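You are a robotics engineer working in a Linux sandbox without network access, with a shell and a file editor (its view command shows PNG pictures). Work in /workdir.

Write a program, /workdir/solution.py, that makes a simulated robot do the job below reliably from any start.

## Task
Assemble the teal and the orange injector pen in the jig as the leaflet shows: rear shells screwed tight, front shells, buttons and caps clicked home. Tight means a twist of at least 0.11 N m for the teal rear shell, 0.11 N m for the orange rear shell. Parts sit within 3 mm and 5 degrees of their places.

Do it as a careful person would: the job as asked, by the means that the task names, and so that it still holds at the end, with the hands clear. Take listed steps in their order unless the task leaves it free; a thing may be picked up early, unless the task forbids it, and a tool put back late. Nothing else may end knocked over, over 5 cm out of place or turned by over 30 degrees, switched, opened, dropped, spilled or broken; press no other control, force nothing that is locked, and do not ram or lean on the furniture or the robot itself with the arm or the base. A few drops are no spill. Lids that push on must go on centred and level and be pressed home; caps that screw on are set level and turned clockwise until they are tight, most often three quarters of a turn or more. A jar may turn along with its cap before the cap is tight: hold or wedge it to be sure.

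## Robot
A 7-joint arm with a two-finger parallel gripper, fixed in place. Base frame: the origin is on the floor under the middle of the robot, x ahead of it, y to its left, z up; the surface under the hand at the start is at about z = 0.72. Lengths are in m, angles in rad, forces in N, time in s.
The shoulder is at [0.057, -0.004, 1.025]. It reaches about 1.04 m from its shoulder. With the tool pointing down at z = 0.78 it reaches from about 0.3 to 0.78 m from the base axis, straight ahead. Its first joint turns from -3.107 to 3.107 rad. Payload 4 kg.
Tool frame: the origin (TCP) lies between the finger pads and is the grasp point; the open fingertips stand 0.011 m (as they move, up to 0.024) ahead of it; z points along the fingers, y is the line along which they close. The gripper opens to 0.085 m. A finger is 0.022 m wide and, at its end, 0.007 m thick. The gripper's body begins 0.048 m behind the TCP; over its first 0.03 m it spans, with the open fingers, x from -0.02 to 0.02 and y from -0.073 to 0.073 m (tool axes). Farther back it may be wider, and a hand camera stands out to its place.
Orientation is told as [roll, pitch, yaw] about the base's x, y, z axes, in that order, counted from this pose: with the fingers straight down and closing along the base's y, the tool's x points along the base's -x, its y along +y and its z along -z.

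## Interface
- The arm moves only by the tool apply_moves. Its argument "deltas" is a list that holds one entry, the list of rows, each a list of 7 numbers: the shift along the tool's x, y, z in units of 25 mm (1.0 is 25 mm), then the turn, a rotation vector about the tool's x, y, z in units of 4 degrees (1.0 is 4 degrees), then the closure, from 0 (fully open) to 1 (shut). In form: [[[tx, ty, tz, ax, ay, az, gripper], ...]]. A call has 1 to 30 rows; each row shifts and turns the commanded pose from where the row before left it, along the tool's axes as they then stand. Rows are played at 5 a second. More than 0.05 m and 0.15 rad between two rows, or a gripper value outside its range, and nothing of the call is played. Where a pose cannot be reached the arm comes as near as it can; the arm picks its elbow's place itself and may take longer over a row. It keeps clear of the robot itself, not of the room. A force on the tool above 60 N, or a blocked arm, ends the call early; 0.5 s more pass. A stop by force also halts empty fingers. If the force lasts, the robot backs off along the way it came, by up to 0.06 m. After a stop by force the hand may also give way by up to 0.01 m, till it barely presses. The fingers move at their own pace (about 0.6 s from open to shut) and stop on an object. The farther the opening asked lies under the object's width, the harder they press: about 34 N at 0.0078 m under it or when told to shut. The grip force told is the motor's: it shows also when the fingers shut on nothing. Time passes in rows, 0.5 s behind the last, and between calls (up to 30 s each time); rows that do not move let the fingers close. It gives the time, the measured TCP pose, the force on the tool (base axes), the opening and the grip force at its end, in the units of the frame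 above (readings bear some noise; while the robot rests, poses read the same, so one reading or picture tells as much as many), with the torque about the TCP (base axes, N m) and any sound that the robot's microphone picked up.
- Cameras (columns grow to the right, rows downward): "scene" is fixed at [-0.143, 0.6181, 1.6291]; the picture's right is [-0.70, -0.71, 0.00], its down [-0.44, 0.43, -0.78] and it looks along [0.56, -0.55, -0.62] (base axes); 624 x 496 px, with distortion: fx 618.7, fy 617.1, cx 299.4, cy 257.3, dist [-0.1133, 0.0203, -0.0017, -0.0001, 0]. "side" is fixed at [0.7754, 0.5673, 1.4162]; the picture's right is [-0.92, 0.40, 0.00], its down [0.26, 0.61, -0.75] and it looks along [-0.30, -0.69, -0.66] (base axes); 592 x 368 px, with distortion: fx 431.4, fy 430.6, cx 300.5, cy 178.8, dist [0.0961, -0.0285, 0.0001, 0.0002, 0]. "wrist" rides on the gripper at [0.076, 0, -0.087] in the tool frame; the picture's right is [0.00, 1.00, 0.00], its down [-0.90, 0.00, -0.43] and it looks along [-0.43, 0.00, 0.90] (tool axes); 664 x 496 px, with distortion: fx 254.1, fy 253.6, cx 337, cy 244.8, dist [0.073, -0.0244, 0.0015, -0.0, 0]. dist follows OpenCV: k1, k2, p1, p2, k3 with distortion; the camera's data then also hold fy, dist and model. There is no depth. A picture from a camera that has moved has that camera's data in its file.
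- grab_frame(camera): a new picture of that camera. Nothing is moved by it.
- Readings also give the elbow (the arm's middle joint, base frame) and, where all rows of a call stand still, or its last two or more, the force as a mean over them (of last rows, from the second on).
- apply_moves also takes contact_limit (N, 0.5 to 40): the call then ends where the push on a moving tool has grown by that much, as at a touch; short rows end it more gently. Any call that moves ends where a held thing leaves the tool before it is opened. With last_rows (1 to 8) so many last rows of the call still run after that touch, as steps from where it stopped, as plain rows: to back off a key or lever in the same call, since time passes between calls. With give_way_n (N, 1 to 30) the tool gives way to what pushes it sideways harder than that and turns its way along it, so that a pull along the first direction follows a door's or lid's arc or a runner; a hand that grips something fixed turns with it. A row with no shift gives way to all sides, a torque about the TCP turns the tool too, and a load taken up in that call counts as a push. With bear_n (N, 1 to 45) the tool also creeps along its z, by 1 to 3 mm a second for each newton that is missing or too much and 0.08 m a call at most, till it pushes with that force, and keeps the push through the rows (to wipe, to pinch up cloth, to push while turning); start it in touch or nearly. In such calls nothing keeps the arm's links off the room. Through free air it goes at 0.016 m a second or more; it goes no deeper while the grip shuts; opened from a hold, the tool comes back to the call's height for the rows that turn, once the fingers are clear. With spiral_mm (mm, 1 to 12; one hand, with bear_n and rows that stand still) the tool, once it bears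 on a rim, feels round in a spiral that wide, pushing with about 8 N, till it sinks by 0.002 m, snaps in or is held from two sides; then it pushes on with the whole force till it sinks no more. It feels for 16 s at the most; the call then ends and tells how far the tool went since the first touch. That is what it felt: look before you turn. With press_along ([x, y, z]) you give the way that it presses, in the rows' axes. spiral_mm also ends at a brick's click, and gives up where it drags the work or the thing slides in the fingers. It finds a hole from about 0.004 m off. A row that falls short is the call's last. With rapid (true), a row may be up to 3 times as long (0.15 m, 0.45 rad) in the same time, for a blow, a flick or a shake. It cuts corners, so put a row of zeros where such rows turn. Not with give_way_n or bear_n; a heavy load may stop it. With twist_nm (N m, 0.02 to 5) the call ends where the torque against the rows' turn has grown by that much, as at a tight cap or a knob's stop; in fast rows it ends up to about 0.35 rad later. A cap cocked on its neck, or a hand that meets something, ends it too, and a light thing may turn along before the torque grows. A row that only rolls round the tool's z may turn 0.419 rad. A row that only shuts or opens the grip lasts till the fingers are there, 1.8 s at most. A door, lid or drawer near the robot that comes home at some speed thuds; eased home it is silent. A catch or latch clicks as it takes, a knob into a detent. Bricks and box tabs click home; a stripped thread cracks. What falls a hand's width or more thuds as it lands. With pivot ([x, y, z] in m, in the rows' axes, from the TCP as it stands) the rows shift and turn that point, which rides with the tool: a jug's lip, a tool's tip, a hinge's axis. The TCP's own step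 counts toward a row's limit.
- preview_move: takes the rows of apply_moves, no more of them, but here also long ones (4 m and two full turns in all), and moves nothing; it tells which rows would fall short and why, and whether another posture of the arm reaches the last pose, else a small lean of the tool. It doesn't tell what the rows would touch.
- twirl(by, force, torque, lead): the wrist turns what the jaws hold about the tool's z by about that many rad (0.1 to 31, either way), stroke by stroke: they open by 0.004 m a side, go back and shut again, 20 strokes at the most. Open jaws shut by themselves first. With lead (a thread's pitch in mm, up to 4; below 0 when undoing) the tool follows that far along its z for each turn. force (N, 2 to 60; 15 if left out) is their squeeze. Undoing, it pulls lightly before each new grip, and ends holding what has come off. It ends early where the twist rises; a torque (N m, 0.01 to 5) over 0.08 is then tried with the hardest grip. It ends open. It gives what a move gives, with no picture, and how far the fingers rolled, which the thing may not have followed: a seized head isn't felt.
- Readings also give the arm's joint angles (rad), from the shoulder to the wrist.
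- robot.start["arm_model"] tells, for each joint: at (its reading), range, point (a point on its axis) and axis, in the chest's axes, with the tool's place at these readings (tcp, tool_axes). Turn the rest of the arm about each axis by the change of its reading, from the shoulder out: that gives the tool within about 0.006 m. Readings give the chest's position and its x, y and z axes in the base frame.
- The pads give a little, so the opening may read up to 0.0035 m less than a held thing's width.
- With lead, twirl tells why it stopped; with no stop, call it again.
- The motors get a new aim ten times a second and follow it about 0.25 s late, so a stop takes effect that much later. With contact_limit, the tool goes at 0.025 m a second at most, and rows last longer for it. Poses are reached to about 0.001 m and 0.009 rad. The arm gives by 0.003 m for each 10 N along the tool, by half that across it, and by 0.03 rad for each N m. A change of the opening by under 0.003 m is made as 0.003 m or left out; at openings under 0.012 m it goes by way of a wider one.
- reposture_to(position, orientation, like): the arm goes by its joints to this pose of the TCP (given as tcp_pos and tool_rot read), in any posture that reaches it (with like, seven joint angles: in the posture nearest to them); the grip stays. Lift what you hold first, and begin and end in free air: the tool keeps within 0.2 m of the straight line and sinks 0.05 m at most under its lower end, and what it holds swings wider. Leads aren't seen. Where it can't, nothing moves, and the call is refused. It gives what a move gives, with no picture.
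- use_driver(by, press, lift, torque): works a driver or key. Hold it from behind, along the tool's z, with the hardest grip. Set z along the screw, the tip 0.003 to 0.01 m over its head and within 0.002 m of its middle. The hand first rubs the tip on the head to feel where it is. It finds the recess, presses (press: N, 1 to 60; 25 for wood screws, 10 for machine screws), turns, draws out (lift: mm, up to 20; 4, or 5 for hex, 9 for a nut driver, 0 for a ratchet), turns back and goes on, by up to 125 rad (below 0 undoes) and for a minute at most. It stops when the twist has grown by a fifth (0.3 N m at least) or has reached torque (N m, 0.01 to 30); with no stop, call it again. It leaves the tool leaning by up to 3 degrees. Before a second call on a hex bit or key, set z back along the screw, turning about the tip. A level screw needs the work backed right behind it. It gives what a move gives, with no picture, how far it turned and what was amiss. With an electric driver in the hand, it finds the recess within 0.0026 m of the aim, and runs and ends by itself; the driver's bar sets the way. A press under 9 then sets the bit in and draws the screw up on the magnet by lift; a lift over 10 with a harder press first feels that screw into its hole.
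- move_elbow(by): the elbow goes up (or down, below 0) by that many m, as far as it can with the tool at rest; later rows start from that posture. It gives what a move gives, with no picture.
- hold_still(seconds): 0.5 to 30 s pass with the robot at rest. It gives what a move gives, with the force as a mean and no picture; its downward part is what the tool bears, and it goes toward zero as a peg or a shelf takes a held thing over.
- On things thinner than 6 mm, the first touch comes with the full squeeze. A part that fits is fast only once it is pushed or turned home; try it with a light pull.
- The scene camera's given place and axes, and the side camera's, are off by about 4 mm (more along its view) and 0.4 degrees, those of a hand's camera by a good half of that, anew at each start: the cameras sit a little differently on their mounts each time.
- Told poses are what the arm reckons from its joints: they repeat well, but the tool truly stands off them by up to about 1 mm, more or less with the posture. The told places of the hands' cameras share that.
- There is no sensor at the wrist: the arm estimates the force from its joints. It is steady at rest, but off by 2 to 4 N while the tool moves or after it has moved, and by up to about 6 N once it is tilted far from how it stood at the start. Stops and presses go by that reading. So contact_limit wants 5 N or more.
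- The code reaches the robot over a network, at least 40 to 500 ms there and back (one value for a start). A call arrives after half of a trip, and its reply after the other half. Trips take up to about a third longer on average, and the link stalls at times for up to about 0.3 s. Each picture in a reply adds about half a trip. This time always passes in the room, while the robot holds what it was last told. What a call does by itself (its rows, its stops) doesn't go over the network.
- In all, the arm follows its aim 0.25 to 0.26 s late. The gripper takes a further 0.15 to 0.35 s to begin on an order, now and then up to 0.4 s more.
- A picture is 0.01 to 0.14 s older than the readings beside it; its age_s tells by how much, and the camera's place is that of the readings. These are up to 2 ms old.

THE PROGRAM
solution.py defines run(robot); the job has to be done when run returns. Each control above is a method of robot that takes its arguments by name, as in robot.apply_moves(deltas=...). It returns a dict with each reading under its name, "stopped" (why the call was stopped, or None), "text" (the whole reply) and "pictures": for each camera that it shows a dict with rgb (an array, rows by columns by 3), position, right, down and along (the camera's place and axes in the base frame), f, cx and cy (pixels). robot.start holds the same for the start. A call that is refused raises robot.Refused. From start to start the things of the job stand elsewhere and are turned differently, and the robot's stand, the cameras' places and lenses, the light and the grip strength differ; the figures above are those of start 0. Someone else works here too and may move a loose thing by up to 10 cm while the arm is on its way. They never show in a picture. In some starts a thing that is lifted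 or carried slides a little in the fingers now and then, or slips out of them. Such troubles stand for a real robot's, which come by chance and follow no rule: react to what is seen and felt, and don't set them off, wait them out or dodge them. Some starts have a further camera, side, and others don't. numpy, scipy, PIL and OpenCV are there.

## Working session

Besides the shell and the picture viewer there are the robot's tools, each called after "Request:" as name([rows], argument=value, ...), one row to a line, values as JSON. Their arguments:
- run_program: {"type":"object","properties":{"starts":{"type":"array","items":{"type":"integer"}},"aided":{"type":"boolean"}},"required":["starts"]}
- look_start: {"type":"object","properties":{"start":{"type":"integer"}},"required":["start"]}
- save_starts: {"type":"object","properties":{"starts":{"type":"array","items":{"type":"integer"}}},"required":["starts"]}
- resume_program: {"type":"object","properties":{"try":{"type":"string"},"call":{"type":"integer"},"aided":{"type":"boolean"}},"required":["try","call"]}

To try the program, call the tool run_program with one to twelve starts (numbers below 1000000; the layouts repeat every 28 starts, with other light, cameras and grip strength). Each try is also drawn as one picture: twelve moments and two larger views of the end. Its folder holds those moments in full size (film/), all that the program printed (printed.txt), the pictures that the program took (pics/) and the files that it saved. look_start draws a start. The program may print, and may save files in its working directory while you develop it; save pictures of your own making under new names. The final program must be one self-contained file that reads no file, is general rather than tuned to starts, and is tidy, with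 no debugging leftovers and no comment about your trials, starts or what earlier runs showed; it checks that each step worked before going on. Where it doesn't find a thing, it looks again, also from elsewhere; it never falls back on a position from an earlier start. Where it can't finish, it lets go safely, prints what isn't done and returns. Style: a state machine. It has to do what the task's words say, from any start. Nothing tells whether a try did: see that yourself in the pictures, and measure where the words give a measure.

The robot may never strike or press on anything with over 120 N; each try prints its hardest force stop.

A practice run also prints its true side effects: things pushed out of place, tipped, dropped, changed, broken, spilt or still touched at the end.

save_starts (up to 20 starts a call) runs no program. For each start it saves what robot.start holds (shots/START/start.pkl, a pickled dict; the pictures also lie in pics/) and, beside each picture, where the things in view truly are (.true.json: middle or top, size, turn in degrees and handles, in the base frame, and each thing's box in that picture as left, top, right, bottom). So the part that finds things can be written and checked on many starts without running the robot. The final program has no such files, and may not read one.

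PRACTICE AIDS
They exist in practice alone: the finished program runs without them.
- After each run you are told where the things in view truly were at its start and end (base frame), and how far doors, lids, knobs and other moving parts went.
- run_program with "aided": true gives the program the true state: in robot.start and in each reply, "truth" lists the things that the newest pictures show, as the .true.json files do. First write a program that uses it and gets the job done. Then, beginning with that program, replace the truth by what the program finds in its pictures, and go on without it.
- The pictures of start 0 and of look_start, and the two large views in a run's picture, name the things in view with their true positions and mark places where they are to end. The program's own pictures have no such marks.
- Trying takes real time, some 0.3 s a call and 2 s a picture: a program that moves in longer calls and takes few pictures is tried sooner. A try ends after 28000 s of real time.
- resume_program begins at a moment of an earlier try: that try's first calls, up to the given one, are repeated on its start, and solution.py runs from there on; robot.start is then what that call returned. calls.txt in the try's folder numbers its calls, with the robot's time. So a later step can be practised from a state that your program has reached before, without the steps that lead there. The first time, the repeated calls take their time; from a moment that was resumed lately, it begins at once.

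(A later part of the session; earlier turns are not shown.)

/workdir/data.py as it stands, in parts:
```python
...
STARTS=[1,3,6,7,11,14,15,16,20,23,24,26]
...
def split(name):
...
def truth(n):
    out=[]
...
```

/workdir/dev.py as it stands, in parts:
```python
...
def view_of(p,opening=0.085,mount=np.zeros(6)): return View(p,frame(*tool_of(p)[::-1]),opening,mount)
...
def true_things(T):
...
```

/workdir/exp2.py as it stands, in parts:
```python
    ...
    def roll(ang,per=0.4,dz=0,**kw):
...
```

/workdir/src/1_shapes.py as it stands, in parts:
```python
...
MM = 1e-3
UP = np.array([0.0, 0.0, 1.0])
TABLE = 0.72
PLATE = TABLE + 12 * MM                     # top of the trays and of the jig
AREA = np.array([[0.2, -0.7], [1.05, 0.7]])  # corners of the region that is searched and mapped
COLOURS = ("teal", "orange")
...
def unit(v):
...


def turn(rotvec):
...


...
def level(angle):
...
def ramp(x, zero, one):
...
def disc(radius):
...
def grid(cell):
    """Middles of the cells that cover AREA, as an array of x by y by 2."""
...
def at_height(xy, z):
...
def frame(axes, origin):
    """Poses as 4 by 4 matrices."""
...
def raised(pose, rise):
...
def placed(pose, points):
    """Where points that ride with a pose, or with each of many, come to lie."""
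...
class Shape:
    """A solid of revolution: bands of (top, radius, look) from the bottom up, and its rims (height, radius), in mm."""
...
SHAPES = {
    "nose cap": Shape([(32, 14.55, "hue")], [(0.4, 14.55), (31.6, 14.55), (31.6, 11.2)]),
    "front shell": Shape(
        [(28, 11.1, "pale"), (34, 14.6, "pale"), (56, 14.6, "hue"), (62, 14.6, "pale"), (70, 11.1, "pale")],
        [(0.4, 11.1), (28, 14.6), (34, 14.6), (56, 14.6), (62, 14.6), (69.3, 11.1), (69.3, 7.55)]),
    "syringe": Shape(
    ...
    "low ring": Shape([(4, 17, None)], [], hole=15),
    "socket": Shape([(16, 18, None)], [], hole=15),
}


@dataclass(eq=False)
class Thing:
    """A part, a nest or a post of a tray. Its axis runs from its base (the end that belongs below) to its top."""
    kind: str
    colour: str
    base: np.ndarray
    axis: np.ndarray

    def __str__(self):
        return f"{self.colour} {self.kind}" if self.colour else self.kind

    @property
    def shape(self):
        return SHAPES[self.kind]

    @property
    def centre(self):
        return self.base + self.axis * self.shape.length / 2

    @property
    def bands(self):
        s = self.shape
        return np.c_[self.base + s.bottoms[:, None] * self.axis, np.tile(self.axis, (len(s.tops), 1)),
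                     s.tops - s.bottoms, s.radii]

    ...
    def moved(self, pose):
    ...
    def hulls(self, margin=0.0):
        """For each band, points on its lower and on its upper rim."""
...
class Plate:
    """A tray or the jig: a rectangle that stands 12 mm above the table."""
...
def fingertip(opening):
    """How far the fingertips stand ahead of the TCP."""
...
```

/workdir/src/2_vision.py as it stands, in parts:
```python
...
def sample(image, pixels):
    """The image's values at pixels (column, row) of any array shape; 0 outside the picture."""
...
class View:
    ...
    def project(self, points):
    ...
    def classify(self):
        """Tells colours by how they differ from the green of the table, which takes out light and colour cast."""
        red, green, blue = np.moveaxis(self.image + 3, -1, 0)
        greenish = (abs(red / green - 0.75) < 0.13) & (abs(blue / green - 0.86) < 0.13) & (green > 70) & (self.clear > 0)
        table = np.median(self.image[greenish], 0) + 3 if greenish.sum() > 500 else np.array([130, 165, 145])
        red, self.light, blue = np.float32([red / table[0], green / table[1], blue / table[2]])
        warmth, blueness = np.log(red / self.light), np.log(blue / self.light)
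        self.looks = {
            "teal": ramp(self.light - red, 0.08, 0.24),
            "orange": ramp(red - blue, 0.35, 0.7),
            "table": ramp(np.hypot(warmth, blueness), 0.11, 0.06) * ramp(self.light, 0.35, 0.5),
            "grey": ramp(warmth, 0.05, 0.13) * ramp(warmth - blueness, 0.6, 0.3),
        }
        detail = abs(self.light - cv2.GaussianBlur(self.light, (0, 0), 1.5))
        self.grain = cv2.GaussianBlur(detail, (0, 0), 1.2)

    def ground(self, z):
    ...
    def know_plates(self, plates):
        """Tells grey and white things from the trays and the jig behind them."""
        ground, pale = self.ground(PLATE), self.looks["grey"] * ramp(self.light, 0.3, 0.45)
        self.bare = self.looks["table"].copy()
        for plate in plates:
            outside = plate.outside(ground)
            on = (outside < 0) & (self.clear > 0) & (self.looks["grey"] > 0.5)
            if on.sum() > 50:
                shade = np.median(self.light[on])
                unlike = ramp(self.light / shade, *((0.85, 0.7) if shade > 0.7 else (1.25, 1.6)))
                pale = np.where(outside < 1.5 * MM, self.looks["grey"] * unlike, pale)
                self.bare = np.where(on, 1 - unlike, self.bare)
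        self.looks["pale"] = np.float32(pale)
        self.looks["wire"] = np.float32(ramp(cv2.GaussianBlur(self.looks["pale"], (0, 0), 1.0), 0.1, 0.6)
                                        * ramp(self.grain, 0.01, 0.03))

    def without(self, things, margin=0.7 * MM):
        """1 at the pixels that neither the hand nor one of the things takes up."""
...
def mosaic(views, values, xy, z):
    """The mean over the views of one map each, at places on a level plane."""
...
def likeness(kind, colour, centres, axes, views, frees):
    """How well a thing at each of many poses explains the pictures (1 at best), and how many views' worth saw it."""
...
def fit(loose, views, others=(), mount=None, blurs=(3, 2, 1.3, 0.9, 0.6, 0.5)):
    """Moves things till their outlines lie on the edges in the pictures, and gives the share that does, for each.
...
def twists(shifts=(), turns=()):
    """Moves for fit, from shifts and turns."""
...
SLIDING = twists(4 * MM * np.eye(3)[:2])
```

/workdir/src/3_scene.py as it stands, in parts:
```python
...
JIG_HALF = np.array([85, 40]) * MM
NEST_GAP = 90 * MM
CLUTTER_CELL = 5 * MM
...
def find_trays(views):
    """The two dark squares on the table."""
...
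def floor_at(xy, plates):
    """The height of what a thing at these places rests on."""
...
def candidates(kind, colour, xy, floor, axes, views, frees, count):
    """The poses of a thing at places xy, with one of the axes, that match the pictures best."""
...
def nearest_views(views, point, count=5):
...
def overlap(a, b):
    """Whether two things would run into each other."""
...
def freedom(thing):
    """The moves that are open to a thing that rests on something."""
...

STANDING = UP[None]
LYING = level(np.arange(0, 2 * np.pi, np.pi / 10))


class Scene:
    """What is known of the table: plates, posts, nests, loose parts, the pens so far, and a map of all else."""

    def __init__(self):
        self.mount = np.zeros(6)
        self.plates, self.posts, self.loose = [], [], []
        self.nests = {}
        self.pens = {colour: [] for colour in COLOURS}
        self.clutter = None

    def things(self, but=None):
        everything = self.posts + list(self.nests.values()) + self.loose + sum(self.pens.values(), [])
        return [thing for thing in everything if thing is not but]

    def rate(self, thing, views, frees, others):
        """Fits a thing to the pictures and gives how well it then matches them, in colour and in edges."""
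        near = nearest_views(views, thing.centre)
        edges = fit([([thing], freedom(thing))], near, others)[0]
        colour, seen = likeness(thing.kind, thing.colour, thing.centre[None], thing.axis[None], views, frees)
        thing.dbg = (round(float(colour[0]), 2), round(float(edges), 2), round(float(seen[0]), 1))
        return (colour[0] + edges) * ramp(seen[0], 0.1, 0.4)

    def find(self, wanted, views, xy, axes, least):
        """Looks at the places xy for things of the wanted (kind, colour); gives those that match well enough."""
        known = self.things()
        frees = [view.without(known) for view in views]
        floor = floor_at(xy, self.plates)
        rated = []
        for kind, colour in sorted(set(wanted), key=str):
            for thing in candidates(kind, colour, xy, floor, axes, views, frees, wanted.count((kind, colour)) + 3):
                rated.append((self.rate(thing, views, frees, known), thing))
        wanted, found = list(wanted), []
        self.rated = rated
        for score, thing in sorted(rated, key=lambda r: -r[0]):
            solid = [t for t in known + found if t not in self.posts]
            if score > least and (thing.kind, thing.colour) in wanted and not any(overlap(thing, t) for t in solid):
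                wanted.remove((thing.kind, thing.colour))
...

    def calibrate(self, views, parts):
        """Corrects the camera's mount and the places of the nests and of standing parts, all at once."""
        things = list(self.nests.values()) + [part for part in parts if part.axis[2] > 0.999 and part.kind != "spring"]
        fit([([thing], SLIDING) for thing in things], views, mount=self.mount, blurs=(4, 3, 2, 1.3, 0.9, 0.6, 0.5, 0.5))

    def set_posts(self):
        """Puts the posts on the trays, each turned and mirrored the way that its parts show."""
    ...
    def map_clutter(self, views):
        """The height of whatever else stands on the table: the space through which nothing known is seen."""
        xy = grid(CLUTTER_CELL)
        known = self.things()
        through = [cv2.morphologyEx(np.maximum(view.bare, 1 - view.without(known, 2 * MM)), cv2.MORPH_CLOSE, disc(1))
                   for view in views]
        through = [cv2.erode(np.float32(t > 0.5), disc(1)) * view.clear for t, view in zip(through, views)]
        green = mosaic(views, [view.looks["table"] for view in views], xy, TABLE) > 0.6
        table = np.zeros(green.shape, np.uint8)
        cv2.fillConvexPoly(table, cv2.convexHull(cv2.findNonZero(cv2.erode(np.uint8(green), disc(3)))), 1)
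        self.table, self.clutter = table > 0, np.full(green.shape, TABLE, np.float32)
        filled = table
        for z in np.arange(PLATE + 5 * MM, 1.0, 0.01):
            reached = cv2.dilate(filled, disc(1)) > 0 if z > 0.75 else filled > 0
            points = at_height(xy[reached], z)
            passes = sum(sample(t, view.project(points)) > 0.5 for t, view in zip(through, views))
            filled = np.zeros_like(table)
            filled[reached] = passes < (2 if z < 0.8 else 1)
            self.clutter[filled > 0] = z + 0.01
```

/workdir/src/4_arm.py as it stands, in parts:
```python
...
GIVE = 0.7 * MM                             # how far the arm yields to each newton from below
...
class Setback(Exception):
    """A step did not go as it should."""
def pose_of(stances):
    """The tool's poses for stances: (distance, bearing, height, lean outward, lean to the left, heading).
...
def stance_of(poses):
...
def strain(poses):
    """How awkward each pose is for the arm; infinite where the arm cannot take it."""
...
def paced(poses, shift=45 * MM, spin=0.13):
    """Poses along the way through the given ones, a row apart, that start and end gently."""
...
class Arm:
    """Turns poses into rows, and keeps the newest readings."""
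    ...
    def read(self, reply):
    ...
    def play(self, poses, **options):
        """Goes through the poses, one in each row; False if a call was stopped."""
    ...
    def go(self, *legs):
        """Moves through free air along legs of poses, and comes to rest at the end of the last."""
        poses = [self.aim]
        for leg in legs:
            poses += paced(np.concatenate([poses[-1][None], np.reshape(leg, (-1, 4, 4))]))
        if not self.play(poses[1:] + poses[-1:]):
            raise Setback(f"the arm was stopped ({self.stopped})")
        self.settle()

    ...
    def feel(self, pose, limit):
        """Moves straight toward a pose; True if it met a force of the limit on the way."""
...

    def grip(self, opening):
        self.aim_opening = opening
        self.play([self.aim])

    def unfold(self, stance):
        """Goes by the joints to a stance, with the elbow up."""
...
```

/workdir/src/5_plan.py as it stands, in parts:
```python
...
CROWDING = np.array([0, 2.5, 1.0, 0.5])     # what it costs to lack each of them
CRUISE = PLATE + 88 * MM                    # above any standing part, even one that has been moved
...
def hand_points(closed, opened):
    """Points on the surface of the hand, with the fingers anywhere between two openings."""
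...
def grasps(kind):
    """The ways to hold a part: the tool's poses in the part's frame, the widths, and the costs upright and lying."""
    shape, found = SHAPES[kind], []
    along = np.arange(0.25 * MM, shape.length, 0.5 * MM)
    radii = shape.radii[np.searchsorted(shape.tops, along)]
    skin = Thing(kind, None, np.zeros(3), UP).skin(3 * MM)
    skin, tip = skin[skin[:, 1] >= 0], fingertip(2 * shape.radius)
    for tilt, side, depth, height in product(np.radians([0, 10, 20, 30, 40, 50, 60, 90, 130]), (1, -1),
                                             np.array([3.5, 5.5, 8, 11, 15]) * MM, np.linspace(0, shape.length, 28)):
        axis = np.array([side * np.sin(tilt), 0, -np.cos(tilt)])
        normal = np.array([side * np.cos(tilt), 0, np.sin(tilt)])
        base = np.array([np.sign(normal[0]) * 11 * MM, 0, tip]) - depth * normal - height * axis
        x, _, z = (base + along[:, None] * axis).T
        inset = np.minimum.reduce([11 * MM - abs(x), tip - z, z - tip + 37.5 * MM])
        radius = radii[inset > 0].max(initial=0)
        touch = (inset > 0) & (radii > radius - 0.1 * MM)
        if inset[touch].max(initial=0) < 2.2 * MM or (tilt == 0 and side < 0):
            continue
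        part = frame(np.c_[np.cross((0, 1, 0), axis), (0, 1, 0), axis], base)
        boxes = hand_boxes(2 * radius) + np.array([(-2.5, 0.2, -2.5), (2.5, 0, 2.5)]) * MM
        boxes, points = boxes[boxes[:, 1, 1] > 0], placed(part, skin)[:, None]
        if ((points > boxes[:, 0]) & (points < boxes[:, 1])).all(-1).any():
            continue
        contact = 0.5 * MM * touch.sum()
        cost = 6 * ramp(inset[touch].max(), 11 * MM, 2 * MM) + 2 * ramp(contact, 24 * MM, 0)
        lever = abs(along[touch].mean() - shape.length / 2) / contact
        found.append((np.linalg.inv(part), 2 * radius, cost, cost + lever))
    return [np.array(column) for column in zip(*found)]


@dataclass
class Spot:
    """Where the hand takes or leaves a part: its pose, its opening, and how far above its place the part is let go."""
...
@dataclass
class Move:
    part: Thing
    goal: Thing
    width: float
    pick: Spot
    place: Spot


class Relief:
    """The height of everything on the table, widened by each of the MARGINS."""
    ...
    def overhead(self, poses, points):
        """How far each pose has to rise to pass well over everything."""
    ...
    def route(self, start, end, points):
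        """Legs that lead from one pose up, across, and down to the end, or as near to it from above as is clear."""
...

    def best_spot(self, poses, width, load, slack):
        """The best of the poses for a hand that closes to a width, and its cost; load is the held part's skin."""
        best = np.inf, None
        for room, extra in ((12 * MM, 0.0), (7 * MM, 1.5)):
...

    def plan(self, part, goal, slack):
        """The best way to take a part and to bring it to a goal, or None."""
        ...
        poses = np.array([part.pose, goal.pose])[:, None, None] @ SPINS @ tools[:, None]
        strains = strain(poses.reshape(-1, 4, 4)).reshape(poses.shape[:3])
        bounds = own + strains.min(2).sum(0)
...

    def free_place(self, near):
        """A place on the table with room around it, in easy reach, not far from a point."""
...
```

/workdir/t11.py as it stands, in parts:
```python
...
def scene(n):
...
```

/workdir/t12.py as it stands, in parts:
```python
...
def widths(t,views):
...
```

```bash
cd /workdir && python3 - <<'EOF'
p='src/5_plan.py'; s=open(p).read()
s=s.replace("+ 2 * ramp(contact, 24 * MM, 0)\n","+ 2 * ramp(contact, 20 * MM, 0) + abs(x[touch].mean()) / (8 * MM)\n")
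a=s.index("    def best_spot"); b=s.index("    def plan(")
s=s[:a]+'''    def crowding(self, poses, points, slack):
        """What it costs that each pose lacks room, and how far it has to stay above where it should be."""
        rise = self.rise(poses, points)
        drop = rise[:, 0].clip(0)
        cost = (rise > drop[:, None]) @ CROWDING + 1.5 * ramp(rise[:, 0], -4 * MM, 0) + (drop > 0) * (4 + drop / (4 * MM))
        return np.where(drop > slack, np.inf, cost), drop

    def best_spot(self, poses, strains, width, load, slack, least):
        """The best of the poses for a hand that holds a load of that width, if one costs under least, and its cost."""
        spot = None
        for room, extra in ((12 * MM, 0.0), (7 * MM, 1.5)):
            points = hand_points(width, width + room)
            bounds = extra + strains + self.crowding(poses, points[points[:, 2] > 21 * MM], slack)[0]
            for i in np.argsort(bounds):
                if bounds[i] >= least:
                    break
                pose = poses[i:i + 1]
                (cost,), (drop,) = self.crowding(pose, points, slack)
                if extra + strains[i] + cost < least:
                    cost += extra + max(strains[i], strain(raised(pose, self.overhead(pose, np.r_[points, load])))[0])
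                    if cost < least:
                        least, spot = cost, Spot(raised(pose[0], drop), width + room, drop)
        return spot, least

'''+s[b:]
a=s.index("        strains = strain(poses.reshape"); b=s.index("    def free_place")
s=s[:a]+'''        strains = np.maximum(*(strain(raised(poses, lift).reshape(-1, 4, 4)) for lift in (0, 0.1))).reshape(poses.shape[:3])
        bounds = own + strains.min(2).sum(0)
        skin = Thing(part.kind, None, np.zeros(3), UP).skin(6 * MM)
        least, move = np.inf, None
        for i in np.argsort(bounds):
            if bounds[i] >= least:
                break
            load = placed(np.linalg.inv(tools[i]), skin)
            pick, taking = self.best_spot(poses[0, i], strains[0, i], widths[i], load, 0, least - own[i] - strains[1, i].min())
            if pick:
                place, leaving = self.best_spot(poses[1, i], strains[1, i], widths[i], load, slack, least - own[i] - taking)
                if place:
                    least, move = own[i] + taking + leaving, Move(part, goal, widths[i], pick, place)
        return move

'''+s[b:]
open(p,'w').write(s)
EOF
python3 tp.py 3 7
```

```text
nose cap 2307 0.5
front shell 1788 0.6
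syringe 1302 0.4
plunger rod 1600 0.4
spring 2322 0.4
rear shell 2083 0.7
trigger button 2218 0.4
safety cap 2251 0.5
start 3
t nose ca  tilt    0 base [ 0. -0. 44.] w 29.1 room 12 12 drop 0.0 pick [ 0.68  0.31  0.78 -0.    0.   -0.  ] place [ 0.68  0.13  0.78 -0.    0.   -0.  ] 0.1 0.4
o nose ca  tilt    0 base [ 0.  0. 44.] w 29.1 room 12 12 drop 0.0 pick [ 0.66 -0.15  0.78 -0.    0.   -0.  ] place [ 0.68 -0.    0.78 -0.    0.   -0.  ] 0.0 0.2
t front s  tilt   10 base [-11.  -0.  60.] w 29.2 room 12 12 drop 0.0 pick [ 0.79  0.41  0.79  0.17 -0.   -0.  ] place [ 0.68  0.13  0.8   0.17 -0.   -0.  ] 0.0 0.1
o front s  tilt    0 base [ 0.  0. 60.] w 29.2 room 12 12 drop 0.0 pick [ 0.74 -0.31  0.79 -0.    0.   -0.  ] place [ 0.68 -0.    0.8  -0.    0.   -0.  ] 0.0 0.1
t syringe  tilt    0 base [ 0. -0. 94.] w 20.6 room 12 12 drop 0.0 pick [ 0.59  0.18  0.81 -0.    0.   -0.  ] place [ 0.68  0.13  0.83 -0.    0.   -0.  ] 0.0 0.1
o syringe  tilt   10 base [-12.   0.  94.] w 20.6 room 12 12 drop 0.0 pick [ 0.8  -0.15  0.83  0.17 -0.   -0.  ] place [ 0.67 -0.    0.83  0.17 -0.   -0.  ] 0.0 0.2
t plunger  tilt   10 base [-11.  -0.  62.] w 10.2 room 12 12 drop 0.0 pick [ 0.76 -0.38  0.78  0.17 -0.   -0.  ] place [ 0.68  0.13  0.87  0.17 -0.   -0.  ] 0.0 0.2
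o plunger  tilt    0 base [ 0. -0. 61.] w 10.2 room 12 12 drop 0.0 pick [ 0.58  0.1   0.78 -0.    0.   -0.26] place [ 0.68 -0.    0.86 -0.    0.   -0.  ] 0.0 0.1
t spring   tilt    0 base [ 0. -0. 32.] w 14.6 room 12 12 drop 0.0 pick [ 0.68  0.57  0.75 -0.    0.   -0.  ] place [ 0.68  0.13  0.87 -0.    0.    0.26] 0.0 1.1
o spring   None 0.0 2.0
t rear sh  tilt   20 base [-21.  -0.  68.] w 29.1 room 12 12 drop 0.0 pick [ 0.84  0.37  0.8   0.35 -0.   -0.  ] place [ 0.68  0.13  0.88  0.35 -0.   -0.  ] 0.0 0.3
o rear sh  tilt   10 base [-9.  0. 49.] w 29.1 room 12 12 drop 0.0 pick [ 0.8  -0.29  0.78  0.17 -0.05 -0.26] place [ 0.68 -0.    0.85  0.17 -0.   -0.  ] 0.1 0.4
t trigger  tilt    0 base [ 0.  0. 34.] w 21.0 room 12 12 drop 0.0 pick [ 0.74  0.46  0.77 -0.    0.   -0.  ] place [ 0.68  0.13  0.91 -0.    0.    0.26] 0.0 0.7
o trigger  tilt    0 base [ 0. -0. 34.] w 21.0 room 12 12 drop 0.0 pick [ 0.68 -0.33  0.77 -0.    0.   -0.  ] place [ 0.68 -0.    0.91 -0.    0.    0.79] 0.0 0.7
t safety   tilt    0 base [-0. -0. 31.] w 29.4 room 12 12 drop 0.0 pick [ 0.74  0.28  0.76 -0.    0.   -0.  ] place [ 0.68  0.13  0.91 -0.    0.    0.26] 0.0 0.3
o safety   tilt    0 base [ 0.  0. 31.] w 29.4 room 12 12 drop 0.0 pick [ 0.72 -0.14  0.76 -0.    0.   -0.  ] place [ 0.68 -0.    0.91 -0.    0.    0.52] 0.1 0.3
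start 7
t nose ca  tilt    0 base [ 0. -0. 44.] w 29.1 room 12 12 drop 0.0 pick [ 0.56  0.29  0.78 -0.    0.   -0.  ] place [ 0.73  0.06  0.78 -0.    0.   -1.31] 0.1 0.5
o nose ca  tilt    0 base [ 0.  0. 44.] w 29.1 room 12 12 drop 0.0 pick [ 0.65 -0.28  0.78 -0.    0.   -0.  ] place [ 0.73 -0.07  0.78 -0.    0.    1.05] 0.0 0.3
t front s  tilt    0 base [ 0.  0. 65.] w 29.2 room 12 12 drop 0.0 pick [ 0.69  0.38  0.8  -0.    0.    0.  ] place [ 0.73  0.06  0.8  -0.    0.   -1.31] 0.0 0.3
o front s  tilt   10 base [-11.  -0.  60.] w 29.2 room 12 12 drop 0.0 pick [ 0.75 -0.4   0.79  0.17  0.   -0.  ] place [ 0.73 -0.07  0.8   0.09  0.15  1.05] 0.1 0.3
t syringe  tilt    0 base [ 0. -0. 94.] w 20.6 room 12 12 drop 0.0 pick [ 0.64  0.06  0.81 -0.    0.   -0.  ] place [ 0.73  0.06  0.83 -0.    0.   -1.31] 0.0 0.2
o syringe  tilt    0 base [ 0.  0. 94.] w 20.6 room 12 12 drop 0.0 pick [ 0.73  0.01  0.83 -0.    0.   -1.31] place [ 0.73 -0.07  0.83 -0.    0.   -0.  ] 0.0 0.2
t plunger  tilt    0 base [ 0.  0. 61.] w 10.2 room 12 12 drop 0.0 pick [ 0.61 -0.09  0.78 -0.    0.   -0.  ] place [ 0.73  0.06  0.86 -0.    0.   -0.  ] 0.0 0.2
o plunger  tilt   10 base [-11.  -0.  62.] w 10.2 room 12 12 drop 0.0 pick [ 0.78 -0.05  0.78  0.17 -0.   -0.  ] place [ 0.73 -0.07  0.87  0.17 -0.   -0.  ] 0.0 0.2
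t spring   tilt    0 base [-0.  0. 32.] w 14.6 room 12 12 drop 0.0 pick [ 0.65 -0.1   0.75 -0.    0.   -0.26] place [ 0.73  0.06  0.87 -0.    0.   -0.52] 0.0 1.2
o spring   tilt    0 base [ 3. -0. 52.] w 14.6 room 12 12 drop 0.0 pick [ 0.7   0.22  0.78 -0.    0.    1.58] place [ 0.72 -0.07  0.89 -0.    0.    0.53] 0.0 1.9
t rear sh  tilt    0 base [ 0.  0. 61.] w 29.1 room 12 12 drop 0.0 pick [ 0.73  0.32  0.79 -0.    0.   -0.  ] place [ 0.73  0.06  0.87 -0.    0.    0.79] 0.0 0.3
o rear sh  tilt   20 base [-21.  -0.  68.] w 29.1 room 12 12 drop 0.0 pick [ 0.8  -0.37  0.8   0.35 -0.   -0.  ] place [ 0.72 -0.07  0.88  0.35 -0.   -0.  ] 0.0 0.3
t trigger  tilt   10 base [-6.  0. 36.] w 21.0 room 12 12 drop 0.0 pick [ 0.65  0.47  0.77  0.15 -0.09 -0.52] place [ 0.73  0.06  0.91  0.17 -0.   -0.  ] 0.0 0.9
o trigger  tilt   10 base [-6. -0. 36.] w 21.0 room 12 12 drop 0.0 pick [ 0.69 -0.44  0.77  0.17 -0.   -0.  ] place [ 0.73 -0.07  0.91  0.17  0.05  0.26] 0.0 0.9
t safety   tilt   10 base [-2.  0. 34.] w 29.4 room 12 12 drop 0.0 pick [ 0.61  0.23  0.77  0.17 -0.   -0.  ] place [0.72 0.06 0.91 0.17 0.05 0.26] 0.0 0.5
o safety   tilt   10 base [-2. -0. 33.] w 29.4 room 12 12 drop 0.0 pick [ 0.7  -0.25  0.76  0.17 -0.   -0.  ] place [ 0.72 -0.06  0.91  0.15 -0.09 -0.53] 0.0 0.4
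```

```bash
cd /workdir && python3 - <<'EOF'
p='src/5_plan.py'; s=open(p).read()
s=s.replace("""        strains = np.maximum(*(strain(raised(poses, lift).reshape(-1, 4, 4)) for lift in (0, 0.1))).reshape(poses.shape[:3])
""","""        lifts = (CRUISE - np.array([part.base[2], goal.base[2]])).clip(0.02)[:, None, None]
        strains = np.maximum(*(strain(p.reshape(-1, 4, 4)) for p in (poses, raised(poses, lifts)))).reshape(poses.shape[:3])
""")
s=s.replace('''class Move:
    part: Thing
    goal: Thing
    width: float
''','''class Move:
    """How a part gets to a goal; grip is the part as it is to lie in the tool's frame."""
    part: Thing
    goal: Thing
    grip: Thing
    width: float
''')
s=s.replace('''            load = placed(np.linalg.inv(tools[i]), skin)
''','''            grip = Thing(part.kind, part.colour, np.zeros(3), UP).moved(np.linalg.inv(tools[i]))
            load = grip.skin(6 * MM)
''').replace('''        skin = Thing(part.kind, None, np.zeros(3), UP).skin(6 * MM)
        least, move''','''        least, move''').replace("Move(part, goal, widths[i], pick, place)","Move(part, goal, grip, widths[i], pick, place)")
s=s.replace('''@dataclass
class Spot:''','''def aligned(pose, held, goal):
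    """The pose, next to the given one, at which a thing that lies in the tool's frame comes to lie on a goal."""
    axes = turn(np.cross(pose[:3, :3] @ held.axis, goal.axis)) @ pose[:3, :3]
    return frame(axes, goal.base - axes @ held.base)


@dataclass
class Spot:''')
open(p,'w').write(s)

p='src/1_shapes.py'; s=open(p).read()
s=s.replace('''    @property
    def bands(self):''','''    @property
    def top(self):
        return max(hull[:, 2].max() for hull in self.hulls())

    @property
    def bands(self):''')
open(p,'w').write(s)

p='src/2_vision.py'; s=open(p).read()
s=s.replace('''        detail = abs(self.light - cv2.GaussianBlur(self.light, (0, 0), 1.5))
        self.grain = cv2.GaussianBlur(detail, (0, 0), 1.2)
''','')
s=s.replace('''        self.looks["wire"] = np.float32(ramp(cv2.GaussianBlur(self.looks["pale"], (0, 0), 1.0), 0.1, 0.6)
                                        * ramp(self.grain, 0.01, 0.03))
''','''        self.looks["wire"] = ramp(cv2.GaussianBlur(self.looks["pale"], (0, 0), 1.0), 0.1, 0.6)
''')
s=s.replace("*((0.85, 0.7) if shade > 0.7","*((0.92, 0.78) if shade > 0.7")
open(p,'w').write(s)

p='src/3_scene.py'; s=open(p).read()
a=s.index("STANDING = UP[None]")
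s=s[:a]+'''STANDING = UP[None]
LYING = level(np.arange(0, 2 * np.pi, np.pi / 10))
ANY_WAY = np.r_[STANDING, -STANDING, LYING]
MATCH = 0.36                                # the least rating of a thing that is there


class Scene:
    """What is known of the table: plates, posts, nests, loose parts, the pens so far, and a map of all else."""

    def __init__(self):
        self.mount = np.zeros(6)
        self.plates, self.posts, self.loose = [], [], []
        self.nests = {}
        self.pens = {colour: [] for colour in COLOURS}
        self.clutter = np.full(grid(CLUTTER_CELL).shape[:2], TABLE, np.float32)
        self.table = np.ones(self.clutter.shape, bool)

    def parts(self):
        return self.loose + sum(self.pens.values(), [])

    def things(self, but=None):
        return [thing for thing in self.posts + list(self.nests.values()) + self.parts() if thing is not but]

    def missing(self):
        """The parts, as (kind, colour), whose place is not known."""
        wanted = [(kind, None if kind in COLOURLESS else colour) for kind in PARTS for colour in COLOURS]
        for part in self.parts():
            wanted.remove((part.kind, part.colour))
        return wanted

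    def forget(self, part):
        for parts in (self.loose, *self.pens.values()):
            if part in parts:
                parts.remove(part)

    def rate(self, thing, views, frees, others, moves=None):
        """Fits a thing to the pictures and gives how well it then matches them, in colour and in edges."""
        moves = freedom(thing) if moves is None else moves
        edges = fit([([thing], moves)], nearest_views(views, thing.centre), others)[0]
        colour, seen = likeness(thing.kind, thing.colour, thing.centre[None], thing.axis[None], views, frees)
        thing.dbg = (round(float(colour[0]), 2), round(float(edges), 2), round(float(seen[0]), 1))
        return np.sqrt(max(colour[0], 0) * edges) * ramp(seen[0], 0.1, 0.4)

    def recognise(self, thing, views, moves=None):
        """Rates a thing among those that are known."""
        others = self.things(but=thing)
        return self.rate(thing, views, [view.without(others) for view in views], others, moves)

    def find(self, wanted, views, xy, axes):
        """Looks at the places xy for things of the wanted (kind, colour); gives those that match well enough."""
        known = self.things()
        frees = [view.without(known) for view in views]
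        floor = floor_at(xy, self.plates)
        rated = []
        for kind, colour in sorted(set(wanted), key=str):
            for thing in candidates(kind, colour, xy, floor, axes, views, frees, wanted.count((kind, colour)) + 3):
                rated.append((self.rate(thing, views, frees, known), thing))
        wanted, found = list(wanted), []
        self.rated = rated
        for score, thing in sorted(rated, key=lambda r: -r[0]):
            solid = [t for t in known + found if t not in self.posts]
            if score > MATCH and (thing.kind, thing.colour) in wanted and not any(overlap(thing, t) for t in solid):
                wanted.remove((thing.kind, thing.colour))
                found.append(thing)
                thing.score = score
        return found

    def find_jig(self, views, xy):
        """The teal and the orange ring that lie as far apart as the nests do."""
        clears = [view.clear for view in views]
        teal, orange = ([(self.rate(ring, views, clears, []), ring)
                         for ring in candidates("nest", colour, xy, np.full(len(xy), PLATE), STANDING, views, clears, 4)]
                        for colour in COLOURS)
        pairs = [(p + q, a, b) for p, a in teal for q, b in orange
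                 if abs(np.linalg.norm(a.base - b.base) - NEST_GAP) < 6 * MM]
        if pairs:
            self.nests = dict(zip(COLOURS, max(pairs, key=lambda pair: pair[0])[1:]))
        return bool(pairs)

    def occupied(self, views):
        """The places on the table at which something may stand or lie."""
        xy = grid(CLUTTER_CELL)
        green = cv2.erode(np.uint8(mosaic(views, [view.looks["table"] for view in views], xy, TABLE) > 0.6), disc(3))
        self.table = cv2.fillConvexPoly(np.zeros_like(green), cv2.convexHull(cv2.findNonZero(green)), 1) > 0
        taken = mosaic(views, [cv2.dilate(1 - view.bare, disc(3)) for view in views], xy, floor_at(xy, self.plates) + 5 * MM)
        places = xy[(taken > 0.4) & (cv2.dilate(np.uint8(self.table), disc(3)) > 0)]
        return (places[:, None] + np.array([(1, 1), (1, -1), (-1, 1), (-1, -1)]) * CLUTTER_CELL / 4).reshape(-1, 2)

    def lay_out(self, views):
        """Finds the trays and the jig, and the error of the camera's mount."""
        self.plates = find_trays(views)
        for view in views:
            view.know_plates(self.plates)
        xy = self.occupied(views)
        if len(self.plates) < 2 or not self.find_jig(views, xy):
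            return False
        shells = [(kind, colour) for kind in ("front shell", "rear shell") for colour in COLOURS]
        self.calibrate(views, self.find(shells, views, xy, STANDING))
        teal, orange = (self.nests[colour].base[:2] for colour in COLOURS)
        self.plates = find_trays(views) + [Plate((teal + orange) / 2, np.arctan2(*(teal - orange)[::-1]), JIG_HALF)]
        return len(self.plates) == 3

    def take_stock(self, views):
        """Keeps the loose parts that are still where they were, and looks for those that are missing."""
        for view in views:
            view.know_plates(self.plates)
        self.loose = [part for part in self.loose if self.recognise(part, views) > MATCH]
        xy = self.occupied(views)
        if not self.posts:
            self.loose += self.find([want for want in self.missing() if want[1]], views, xy, STANDING)
            self.calibrate(views, self.loose)
            self.set_posts()
        self.loose += self.find(self.missing(), views, xy, ANY_WAY)
        self.map_clutter(views)

'''+s[s.index("    def calibrate("):]
a=s.index("        green = mosaic(views, [view.looks[\"table\"] for view in views], xy, TABLE) > 0.6\n        table")
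s=s[:a]+'''        self.clutter[:] = TABLE
        filled = self.table
        for z in np.arange(PLATE + 5 * MM, 1.0, 0.01):
            reached = filled | np.roll(filled, int(z > 0.75), 0)
            points = at_height(xy[reached], z)
            passes = sum(sample(t, view.project(points)) > 0.5 for t, view in zip(through, views))
            filled = np.zeros_like(filled)
            filled[reached] = passes < (2 if z < 0.8 else 1)
            self.clutter[filled] = z + 0.01
'''
open(p,'w').write(s)
p='src/1_shapes.py'; s=open(p).read()
s=s.replace('''    "socket": Shape([(16, 18, None)], [], hole=15),
}
''','''    "socket": Shape([(16, 18, None)], [], hole=15),
}
PARTS = list(SHAPES)[:8]                    # in the order of the leaflet
COLOURLESS = ("plunger rod", "spring")
''')
open(p,'w').write(s)
EOF
cat > src/6_job.py <<'EOF'


# ---------------------------------------------------------------- the job

SEATS = dict(zip(PARTS, np.array([0, 4, 7, 71, 104, 66, 142, 143]) * MM))   # of each part's base, above the jig
SLACKS = dict(zip(PARTS, np.array([6, 12, 30, 8, 10, 8, 2, 4]) * MM))       # how far above that it may be let go
CLICKING = ("front shell", "trigger button", "safety cap")
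THREAD, PITCH = 6 * MM, 2 * MM
SQUEEZE = 9 * MM                            # how far under a part's width the fingers are told to close
ARCS = ((0.50, 0.85, 7, 0.0, -1.57), (0.70, 0.65, 6, 0.35, 0.0), (0.64, 0.65, 6, 0.0, 1.57))
PATIENCE = 8                                # setbacks that are borne in one step


class Job:
    """The state machine. Each state does one thing, checks it, and returns the state that follows."""

    def __init__(self, robot):
        self.arm, self.scene = Arm(robot), Scene()
        self.todo = [(kind, colour) for kind in PARTS for colour in COLOURS]
        self.move = self.held = self.as_gripped = None
        self.surveys = self.setbacks = 0

    def run(self):
        state = self.begin
        while state:
            try:
                state = state()
            except (Setback, self.arm.robot.Refused) as trouble:
                print(f"Setback in state {state.__name__}: {trouble}")
                self.setbacks += 1
                state = self.recover if self.setbacks <= PATIENCE else self.give_up

    # What the states share.

    def look(self):
        view = self.arm.look(self.scene.mount)
        view.know_plates(self.scene.plates)
        return view

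    def body(self):
        """Points on the hand and on what it holds, in the tool's frame."""
        hand = hand_points(*sorted((round(self.arm.opening, 3), self.arm.aim_opening)))
        return np.r_[hand, self.held.skin(6 * MM)] if self.held else hand

    def travel(self, pose):
        """Goes over everything to a pose, or to the lowest clear place above it."""
        self.arm.go(*Relief(self.scene).route(self.arm.aim, pose, self.body()))

    def above(self, pose, height):
        """The pose, raised or lowered till the hand and its load are just above a height."""
        return raised(pose, height + 10 * MM - placed(pose, self.body())[:, 2].min())

    def require_hold(self):
        if abs(self.arm.opening - self.move.width) > 3 * MM:
            raise Setback(f"the {self.move.part} is not in the fingers")

    def sight_held(self, view, guess):
        """The held part as a picture shows it, in the tool's frame."""
        x, y, z = self.arm.pose[:3, :3].T
        part = guess.moved(self.arm.pose)
        share = fit([([part], twists([4 * MM * x, 0.5 * MM * y, 4 * MM * z], [0.05 * y]))], [view], self.scene.things())[0]
        return part.moved(np.linalg.inv(self.arm.pose)), share

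    def sight_pen(self, view, colour):
        pen = [self.scene.nests[colour], *self.scene.pens[colour]]
        others = [thing for thing in self.scene.things() if thing not in pen]
        return fit([(pen, SLIDING)], [view], others + ([self.held.moved(self.arm.pose)] if self.held else []))[0]

    def seat(self, kind, colour):
        return Thing(kind, None if kind in COLOURLESS else colour, self.scene.nests[colour].base + SEATS[kind] * UP, UP)

    def options(self, parts, seat):
        """Pairs of a part and a goal that would bring the job on, the most direct first."""
        def distance(part, to):
            return np.linalg.norm(part.skin(8 * MM)[:, :2] - to.centre[:2], axis=1).min()

        in_the_way = [part for part in self.scene.loose if part is not parts[0]
                      and distance(part, seat) < (50 * MM if SEATS[part.kind] > 50 * MM else 25 * MM)]
        if not in_the_way:
            yield from ((part, seat) for part in parts)
        neighbours = sorted(self.scene.loose, key=lambda part: min(distance(part, seat), distance(part, parts[0])))
        for part in in_the_way + neighbours[:3]:
            place = Relief(self.scene, but=part).free_place(part.centre)
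            yield part, Thing(part.kind, part.colour, place, UP)
            if part.axis[2] < 0.9:
                inward = -unit(place * (1, 1, 0))
                middle = place + part.shape.radius * UP
                yield part, Thing(part.kind, part.colour, middle - inward * part.shape.length / 2, inward)

    # The states.

    def begin(self):
        self.arm.unfold((0.5, stance_of(self.arm.pose[None])[0, 1], 1.03, 0, 0, ARCS[0][4]))
        return self.survey

    def survey(self):
        """Takes pictures along three arcs over the table, from other places each time, and finds things in them."""
        side = (1 if self.arm.pose[1, 3] > 0 else -1) * (1 + 0.12 * (self.surveys % 3))
        views, relief = [], Relief(self.scene)
        for distance, span, count, lean, heading in ARCS:
            for bearing in np.linspace(span, -span, count) * side:
                pose = pose_of((distance, bearing, 0.94, lean, 0, heading * (-1) ** self.surveys))
                self.arm.go(*relief.route(self.arm.aim, pose, self.body()))
                views.append(self.arm.look(self.scene.mount))
            side = -side
        self.surveys += 1
        if len(self.scene.plates) < 3 and not self.scene.lay_out(views):
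            raise Setback("the trays and the jig are not found")
        self.scene.take_stock(views)
        return self.choose

    def choose(self):
        """Plans the next move: the part whose turn it is to its seat, or else a part out of the way."""
        if not self.todo:
            return self.finish
        kind, colour = self.todo[0]
        seat, pen = self.seat(kind, colour), self.scene.pens[colour]
        started = [part for part in pen if part.kind == kind]
        if kind == "rear shell":
            if started:
                return self.screw
            seat.base += THREAD * UP
        parts = started or [part for part in self.scene.loose if (part.kind, part.colour) == (kind, seat.colour)]
        if not parts:
            raise Setback(f"the {seat} is not found")
        parts.sort(key=lambda part: np.linalg.norm(part.centre - seat.centre))
        for part, goal in self.options(parts, seat):
            self.mounting = goal is seat
            self.move = Relief(self.scene, but=part).plan(part, goal, SLACKS[kind] if self.mounting else 0.0)
            if self.move:
                return self.approach
        raise Setback(f"no way to take the {seat} is open")

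    def approach(self):
        """Goes over the part and makes sure, from two heights, that it is still there."""
        move, part = self.move, self.move.part
        planned, views = part.centre, []
        self.arm.grip(move.pick.opening)
        self.travel(move.pick.pose)
        for last in (False, True):
            views.append(self.look())
            if self.scene.recognise(part, views) < 0.2:
                raise Setback(f"the {part} is not where it was")
            if np.linalg.norm(part.centre - planned) > 3 * MM:
                return self.choose
            if not last:
                self.arm.go(self.above(aligned(move.pick.pose, move.grip, part), part.top))
        return self.grasp

    def grasp(self):
        move, arm = self.move, self.arm
        if arm.feel(aligned(move.pick.pose, move.grip, move.part), 10):
            raise Setback(f"the hand met something at the {move.part}")
        arm.grip(move.width - SQUEEZE)
        self.require_hold()
        self.held = move.part.moved(np.linalg.inv(arm.pose))
        self.held.base[1] = self.held.axis[1] = 0
        in_pen = move.part not in self.scene.loose
        self.scene.forget(move.part)
        self.as_gripped = self.sight_held(self.look(), self.held)[0]
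        return self.push if in_pen else self.carry

    def carry(self):
        self.travel(self.move.place.pose)
        return self.line_up

    def line_up(self):
        """Sees how the part lies in the fingers and where the pen stands, and brings the one over the other."""
        move, (kind, colour) = self.move, self.todo[0]
        for _ in range(2):
            self.require_hold()
            view = self.look()
            seen, share = self.sight_held(view, self.as_gripped)
            entry = move.goal.base[2]
            if self.mounting:
                self.sight_pen(view, colour)
                move.goal.base[:2] = self.scene.nests[colour].base[:2]
                entry = [self.scene.nests[colour], *self.scene.pens[colour]][-1].top
            self.arm.go(self.above(aligned(move.place.pose, self.held, move.goal), entry))
        return self.insert

    def insert(self):
        move, arm = self.move, self.arm
        arm.heard = ""
        arm.feel(raised(aligned(move.place.pose, self.held, move.goal), move.place.drop or -1.5 * MM), 8)
        self.require_hold()
        gap = self.held.moved(arm.pose).base[2] - move.goal.base[2] - move.place.drop
        if gap > 5 * MM:
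            raise Setback(f"the {move.part} is caught {gap / MM:.0f} mm above its seat")
        return self.push if self.mounting and move.part.kind in CLICKING and not move.place.drop else self.release

    def push(self):
        """Presses the held part down till it has clicked home."""
        for force in (12, 28):
            self.arm.bear([], force)
            if "snap" in self.arm.heard:
                break
        return self.release

    def release(self):
        move = self.move
        self.arm.grip(move.place.opening)
        self.held = None
        self.arm.go(self.above(self.arm.aim, move.goal.top + move.place.drop))
        return self.check

    def check(self):
        """Looks whether the part that was let go sits in its place."""
        kind, colour = self.todo[0]
        part, view = self.move.goal, self.look()
        if not self.mounting:
            if self.scene.recognise(part, [view]) < 0.2:
                raise Setback(f"the {part} is not where it was set down")
            self.scene.loose.append(part)
            return self.choose
        self.scene.pens[colour].append(part)
        self.sight_pen(view, colour)
        seen = part.moved(np.eye(4))
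        self.scene.pens[colour][-1] = seen
        self.scene.recognise(seen, [view], twists([4 * MM * UP]))
        self.scene.pens[colour][-1] = part
        if kind != "rear shell":
            self.todo.pop(0)
            self.setbacks = 0
        return self.choose

    def screw(self):
        """Turns the rear shell down under a light push, then tight under a firm one, which holds the pen still."""
        arm, (kind, colour) = self.arm, self.todo[0]
        shell = self.scene.pens[colour][-1]
        width = 2 * shell.shape.radius
        grip = Thing(kind, colour, np.array([0, 0, fingertip(width) + 48 * MM]), -UP)
        distance, bearing = stance_of(shell.pose[None])[0, :2]
        sweep = pose_of([(distance, bearing, shell.base[2] + grip.base[2], 0, 0, h) for h in np.linspace(2.6, -2.6, 14)])
        clear = Relief(self.scene, but=shell).rise(raised(sweep, -10 * MM), hand_points(width, width + 12 * MM))[:, 1] < 0
        sweep = sweep[max(np.split(np.arange(len(clear)), np.flatnonzero(np.diff(clear)) + 1), key=lambda i: clear[i].sum())]
        arm.grip(width + 12 * MM)
        self.travel(sweep[0])
        self.sight_pen(self.look(), colour)
        sweep = [aligned(pose, grip, shell) for pose in sweep]
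        if arm.feel(sweep[0], 10):
            raise Setback(f"the hand met something at the {shell}")
        stroke = 0.4 * (len(sweep) - 1)
        for force in [12] * int(np.ceil(2 * np.pi * THREAD / PITCH / stroke)) + [40] * 2:
            arm.grip(0.0)
            arm.bear(sweep[1:], force, twist_nm=0.6)
            arm.grip(width + 12 * MM)
            arm.play([pose for pose in sweep[::-1] if stance_of(pose[None])[0, 5] > stance_of(arm.aim[None])[0, 5] + 0.01] + sweep[:1])
        arm.go(self.above(arm.aim, shell.top))
        shell.base = self.seat(kind, colour).base
        view = self.look()
        self.sight_pen(view, colour)
        self.scene.pens[colour][-1] = seen = shell.moved(np.eye(4))
        self.scene.recognise(seen, [view], twists([4 * MM * UP]))
        self.scene.pens[colour][-1] = shell
        self.todo.pop(0)
        self.setbacks = 0
        return self.choose

    def recover(self):
        """Goes on with a part that is still held; else gets clear and looks everything over."""
        self.arm.play([self.arm.aim])
        if self.held and abs(self.arm.opening - self.move.width) < 3 * MM:
            return self.carry
        self.held = None
        if self.move:
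            self.arm.grip(self.move.pick.opening)
        return self.survey

    def finish(self):
        self.travel(pose_of((0.45, 0, 1.05, 0, 0, 0)))
        print("Both pens are assembled.")

    def give_up(self):
        print("Not done:", ", ".join(f"{colour} {kind}" for kind, colour in self.todo))


def run(robot):
    Job(robot).run()
EOF
python3 - <<'EOF'
p='/workdir/src/4_arm.py'; s=open(p).read()
s=s.replace('''    def grip(self, opening):''','''    def bear(self, poses, force, **options):
        """Builds up a downward push, keeps it through the poses, and takes it off; False if the call was stopped."""
        through = self.play([self.aim] * 8 + list(poses), bear_n=force, press_along=(-self.aim[2, :3]).tolist(), **options)
        self.play([raised(self.aim, GIVE * max(self.force[2] - 2, 0))] * 2)
        self.aim = self.pose
        return through

    def grip(self, opening):''')
s=s.replace('''            poses += paced(np.concatenate([poses[-1][None], np.reshape(leg, (-1, 4, 4))]))
''','''            leg = np.concatenate([poses[-1][None], np.reshape(leg, (-1, 4, 4))])
            poses += paced(leg) if np.ptp(leg, axis=0).max() > 1e-4 else []
''')
open(p,'w').write(s)
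EOF
cat > wrap.py <<'EOF'


# ======== dev wrapper ========
import pickle as _pk, time as _time, copy as _copy
_T = {'t': 0, 'n': 0, 'pic': 0, 'truth': [], 'state': ''}
_NAMES = {'syringe': 'labelled syringe', 'spring': 'drive spring'}
def _r(v, k=1e3, d=1): return np.round(np.asarray(v, float) * k, d).tolist()
def _true(th):
    nm = ((th.colour + ' ') if th.colour else '') + _NAMES.get(th.kind, th.kind)
    c = [t for t in _T['truth'] if t['name'] == nm]
    if not c: return ''
    t = min(c, key=lambda t: np.linalg.norm(np.array(t['centre']) - th.centre))
    return f"true-est {_r(np.array(t['centre']) - th.centre)} tilt {t['tilt']} yaw {t['yaw']}"
class _Robot:
    def __init__(s, r): s.r = r; s.start = r.start; s.Refused = r.Refused
    def __getattr__(s, name):
        def call(**kw):
            rep = getattr(s.r, name)(**kw); _T['n'] += 1
            if 'truth' in rep and name == 'grab_frame': _T['truth'] = rep['truth']
            if 'time' in rep: _T['t'] = rep['time']
            opts = {k: v for k, v in kw.items() if k not in ('deltas', 'camera', 'press_along')}
            if name != 'grab_frame' and (opts or rep['stopped'] or rep.get('heard') or len(kw['deltas'][0]) == 1):
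                print(f"      call {_T['n']} t {_T['t']} rows {len(kw.get('deltas', [[]])[0])} {opts if name == 'apply_moves' else name} p {_r(rep['tcp_pos'])} F {rep['contact_force']} Mz {rep['moment'][2]} w {_r(rep['width'])} ff {rep['finger_force']} {rep.get('heard', '')} {(rep['stopped'] or '')[:110]}")
            return rep
        return call
def _wrap(cls, name, after):
    f = getattr(cls, name)
    def g(self, *a, **k):
        out = f(self, *a, **k); after(self, out, *a); return out
    g.__name__ = name; setattr(cls, name, g)
def _state(name):
    f = getattr(Job, name)
    def g(self):
        _T['state'] = name
        print(f"{name} [call {_T['n']} t {_T['t']} cpu {_time.process_time():.0f}] {self.todo[0] if self.todo and name == 'choose' else ''}")
        out = f(self)
        if name == 'choose' and out and out.__name__ == 'approach':
            m = self.move; a, b = stance_of(np.array([m.pick.pose, m.place.pose]))
            print(f"   {m.part} at {_r(m.part.centre, d=0)} ax {_r(m.part.axis, 1, 2)} -> {_r(m.goal.base, d=0)} ax {_r(m.goal.axis, 1, 2)} tilt {np.degrees(np.arctan2(m.grip.axis[0], -m.grip.axis[2])):.0f} base {_r(m.grip.base, d=0)} room {_r([m.pick.opening - m.width, m.place.opening - m.width], d=0)} drop {_r(m.place.drop)} pick {_r(a[3:], 1, 2)} place {_r(b[3:], 1, 2)}")
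        if name == 'survey':
            print('   mount', _r(self.scene.mount), 'missing', self.scene.missing(), 'posts', len(self.scene.posts))
            for p in self.scene.loose: print('    ', p, _r(p.centre, d=0), _r(p.axis, 1, 2), getattr(p, 'dbg', ''))
        return out
    g.__name__ = name; setattr(Job, name, g)
for _n, _f in list(vars(Job).items()):
    if callable(_f) and _f.__code__.co_argcount == 1 and _n not in ('__init__', 'run', 'look', 'body', 'require_hold', 'holds'): _state(_n)
def _looked(arm, view, *a):
    _T['pic'] += 1; j = _T['job']; S = j.scene
    _pk.dump(dict(state=_T['state'], call=_T['n'], pose=arm.pose, opening=arm.opening, eye=view.told_eye, mount=S.mount, plates=S.plates, posts=S.posts, loose=S.loose, nests=S.nests, pens=S.pens, held=j.held, move=j.move, todo=j.todo, truth=_T['truth']) | {'v': 1}, _Pickle(f"ctx/{_T['pic']:03d}.pkl"))
class _Pickle:
    def __init__(s, path): s.f = open(path, 'wb', buffering=0)
    def write(s, b): return s.f.write(b)
def _plain(o):
    if isinstance(o, (Thing, Plate, Move, Spot)): return (type(o).__name__, {k: _plain(v) for k, v in vars(o).items()})
    if isinstance(o, list): return [_plain(v) for v in o]
    if isinstance(o, dict): return {k: _plain(v) for k, v in o.items()}
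    return o
def _looked(arm, view, *a):
    _T['pic'] += 1; j = _T['job']; S = j.scene
    with open('ctx.pkl', 'ab') as f:
        _pk.dump(_plain(dict(pic=_T['pic'], state=_T['state'], call=_T['n'], pose=arm.pose, opening=arm.opening, eye=view.told_eye, mount=S.mount, plates=S.plates, posts=S.posts, loose=S.loose, nests=S.nests, pens=S.pens, held=j.held, move=j.move, todo=j.todo, truth=_T['truth'])), f)
_wrap(Arm, 'look', _looked)
_wrap(Scene, 'recognise', lambda s, out, th, *a: _T['state'] != 'survey' and print(f"   pic {_T['pic']} recognise {th} {out:.2f} {th.dbg} base {_r(th.base)} {_true(th)}"))
_wrap(Job, 'sight_held', lambda j, out, *a: print(f"   pic {_T['pic']} held seen-held {_r(out[0].base - j.held.base)} axis {_r(out[0].axis - j.held.axis, 57.3)} share {out[1]:.2f} {_true(j.held.moved(j.arm.pose))}"))
_wrap(Job, 'sight_pen', lambda j, out, v, c: print(f"   pic {_T['pic']} pen {_r(j.scene.nests[c].base[:2])} share {out:.2f} " + ' | '.join(_true(p) for p in j.scene.pens[c] if p.kind[-5:] == 'shell')))
def run(robot):
    import traceback
    cv2.setNumThreads(1)
    _T['job'] = job = Job(_Robot(robot))
    try: job.run()
    except Exception: print(traceback.format_exc())
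    print('END', _T['t'], 'cpu', _time.process_time(), '\n' * 3000)
EOF
cat > build.sh <<'EOF'
#!/bin/sh
cd /workdir; if [ "$1" = final ]; then cat src/*.py > solution.py; else cat src/*.py wrap.py $1 > solution.py; fi; python3 -c "import ast;ast.parse(open('solution.py').read())"
EOF
chmod +x build.sh; ./build.sh
cat > t20.py <<'EOF'
from dev import *
import pickle
for n in [int(a) for a in sys.argv[1:]] or STARTS:
    V=[view_of(p) for p in survey(n)[1:]]; TT=true_things(truth(n)); S=Scene(); t0=time.time()
    ok=S.lay_out(V); t1=time.time(); S.take_stock(V)
    s=''
    for t in S.loose:
        tr=min([u for u in TT if u.kind==t.kind],key=lambda u:np.linalg.norm((u.centre-t.centre))); d=np.linalg.norm((tr.centre-t.centre))
        if d>0.003 or t.score<0.5 or (t.axis[2]<.99)!=(tr.tilt>8): s+=f" [{t} {t.centre.round(3)} {t.axis.round(1)} err {d*1e3:.0f} {t.score:.2f} {t.dbg}]"
    print(n,ok,S.missing(),len(S.occupied(V)),np.diff([t0,t1,time.time()]).round(1),s,flush=True)
    im=cv2.applyColorMap(np.uint8((S.clutter-TABLE)/0.29*255),cv2.COLORMAP_JET); im[~S.table]//=2; im=cv2.resize(im,None,fx=2,fy=2,interpolation=0)
    for t in S.things(): cv2.circle(im,tuple(int(x) for x in ((t.centre[:2]-AREA[0])/2.5e-3)[::-1]),int(t.shape.radius/2.5e-3),(255,255,255),1)
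    cv2.imwrite(f'v/clut{n}.png',im[::-1,::-1]); pickle.dump((S.mount,S.plates,S.posts,S.loose,S.nests,S.clutter,S.table),open(f'v/scene{n}.pkl','wb'))
EOF
export OMP_NUM_THREADS=1; (python3 t20.py 1 3 6 7 11 14 > o1.txt 2>&1 & python3 t20.py 15 16 20 23 24 26 > o2.txt 2>&1; wait); cat o1.txt o2.txt
```

```text
bash:  3396 Killed                     python3 t20.py 15 16 20 23 24 26 > o2.txt 2>&1
```

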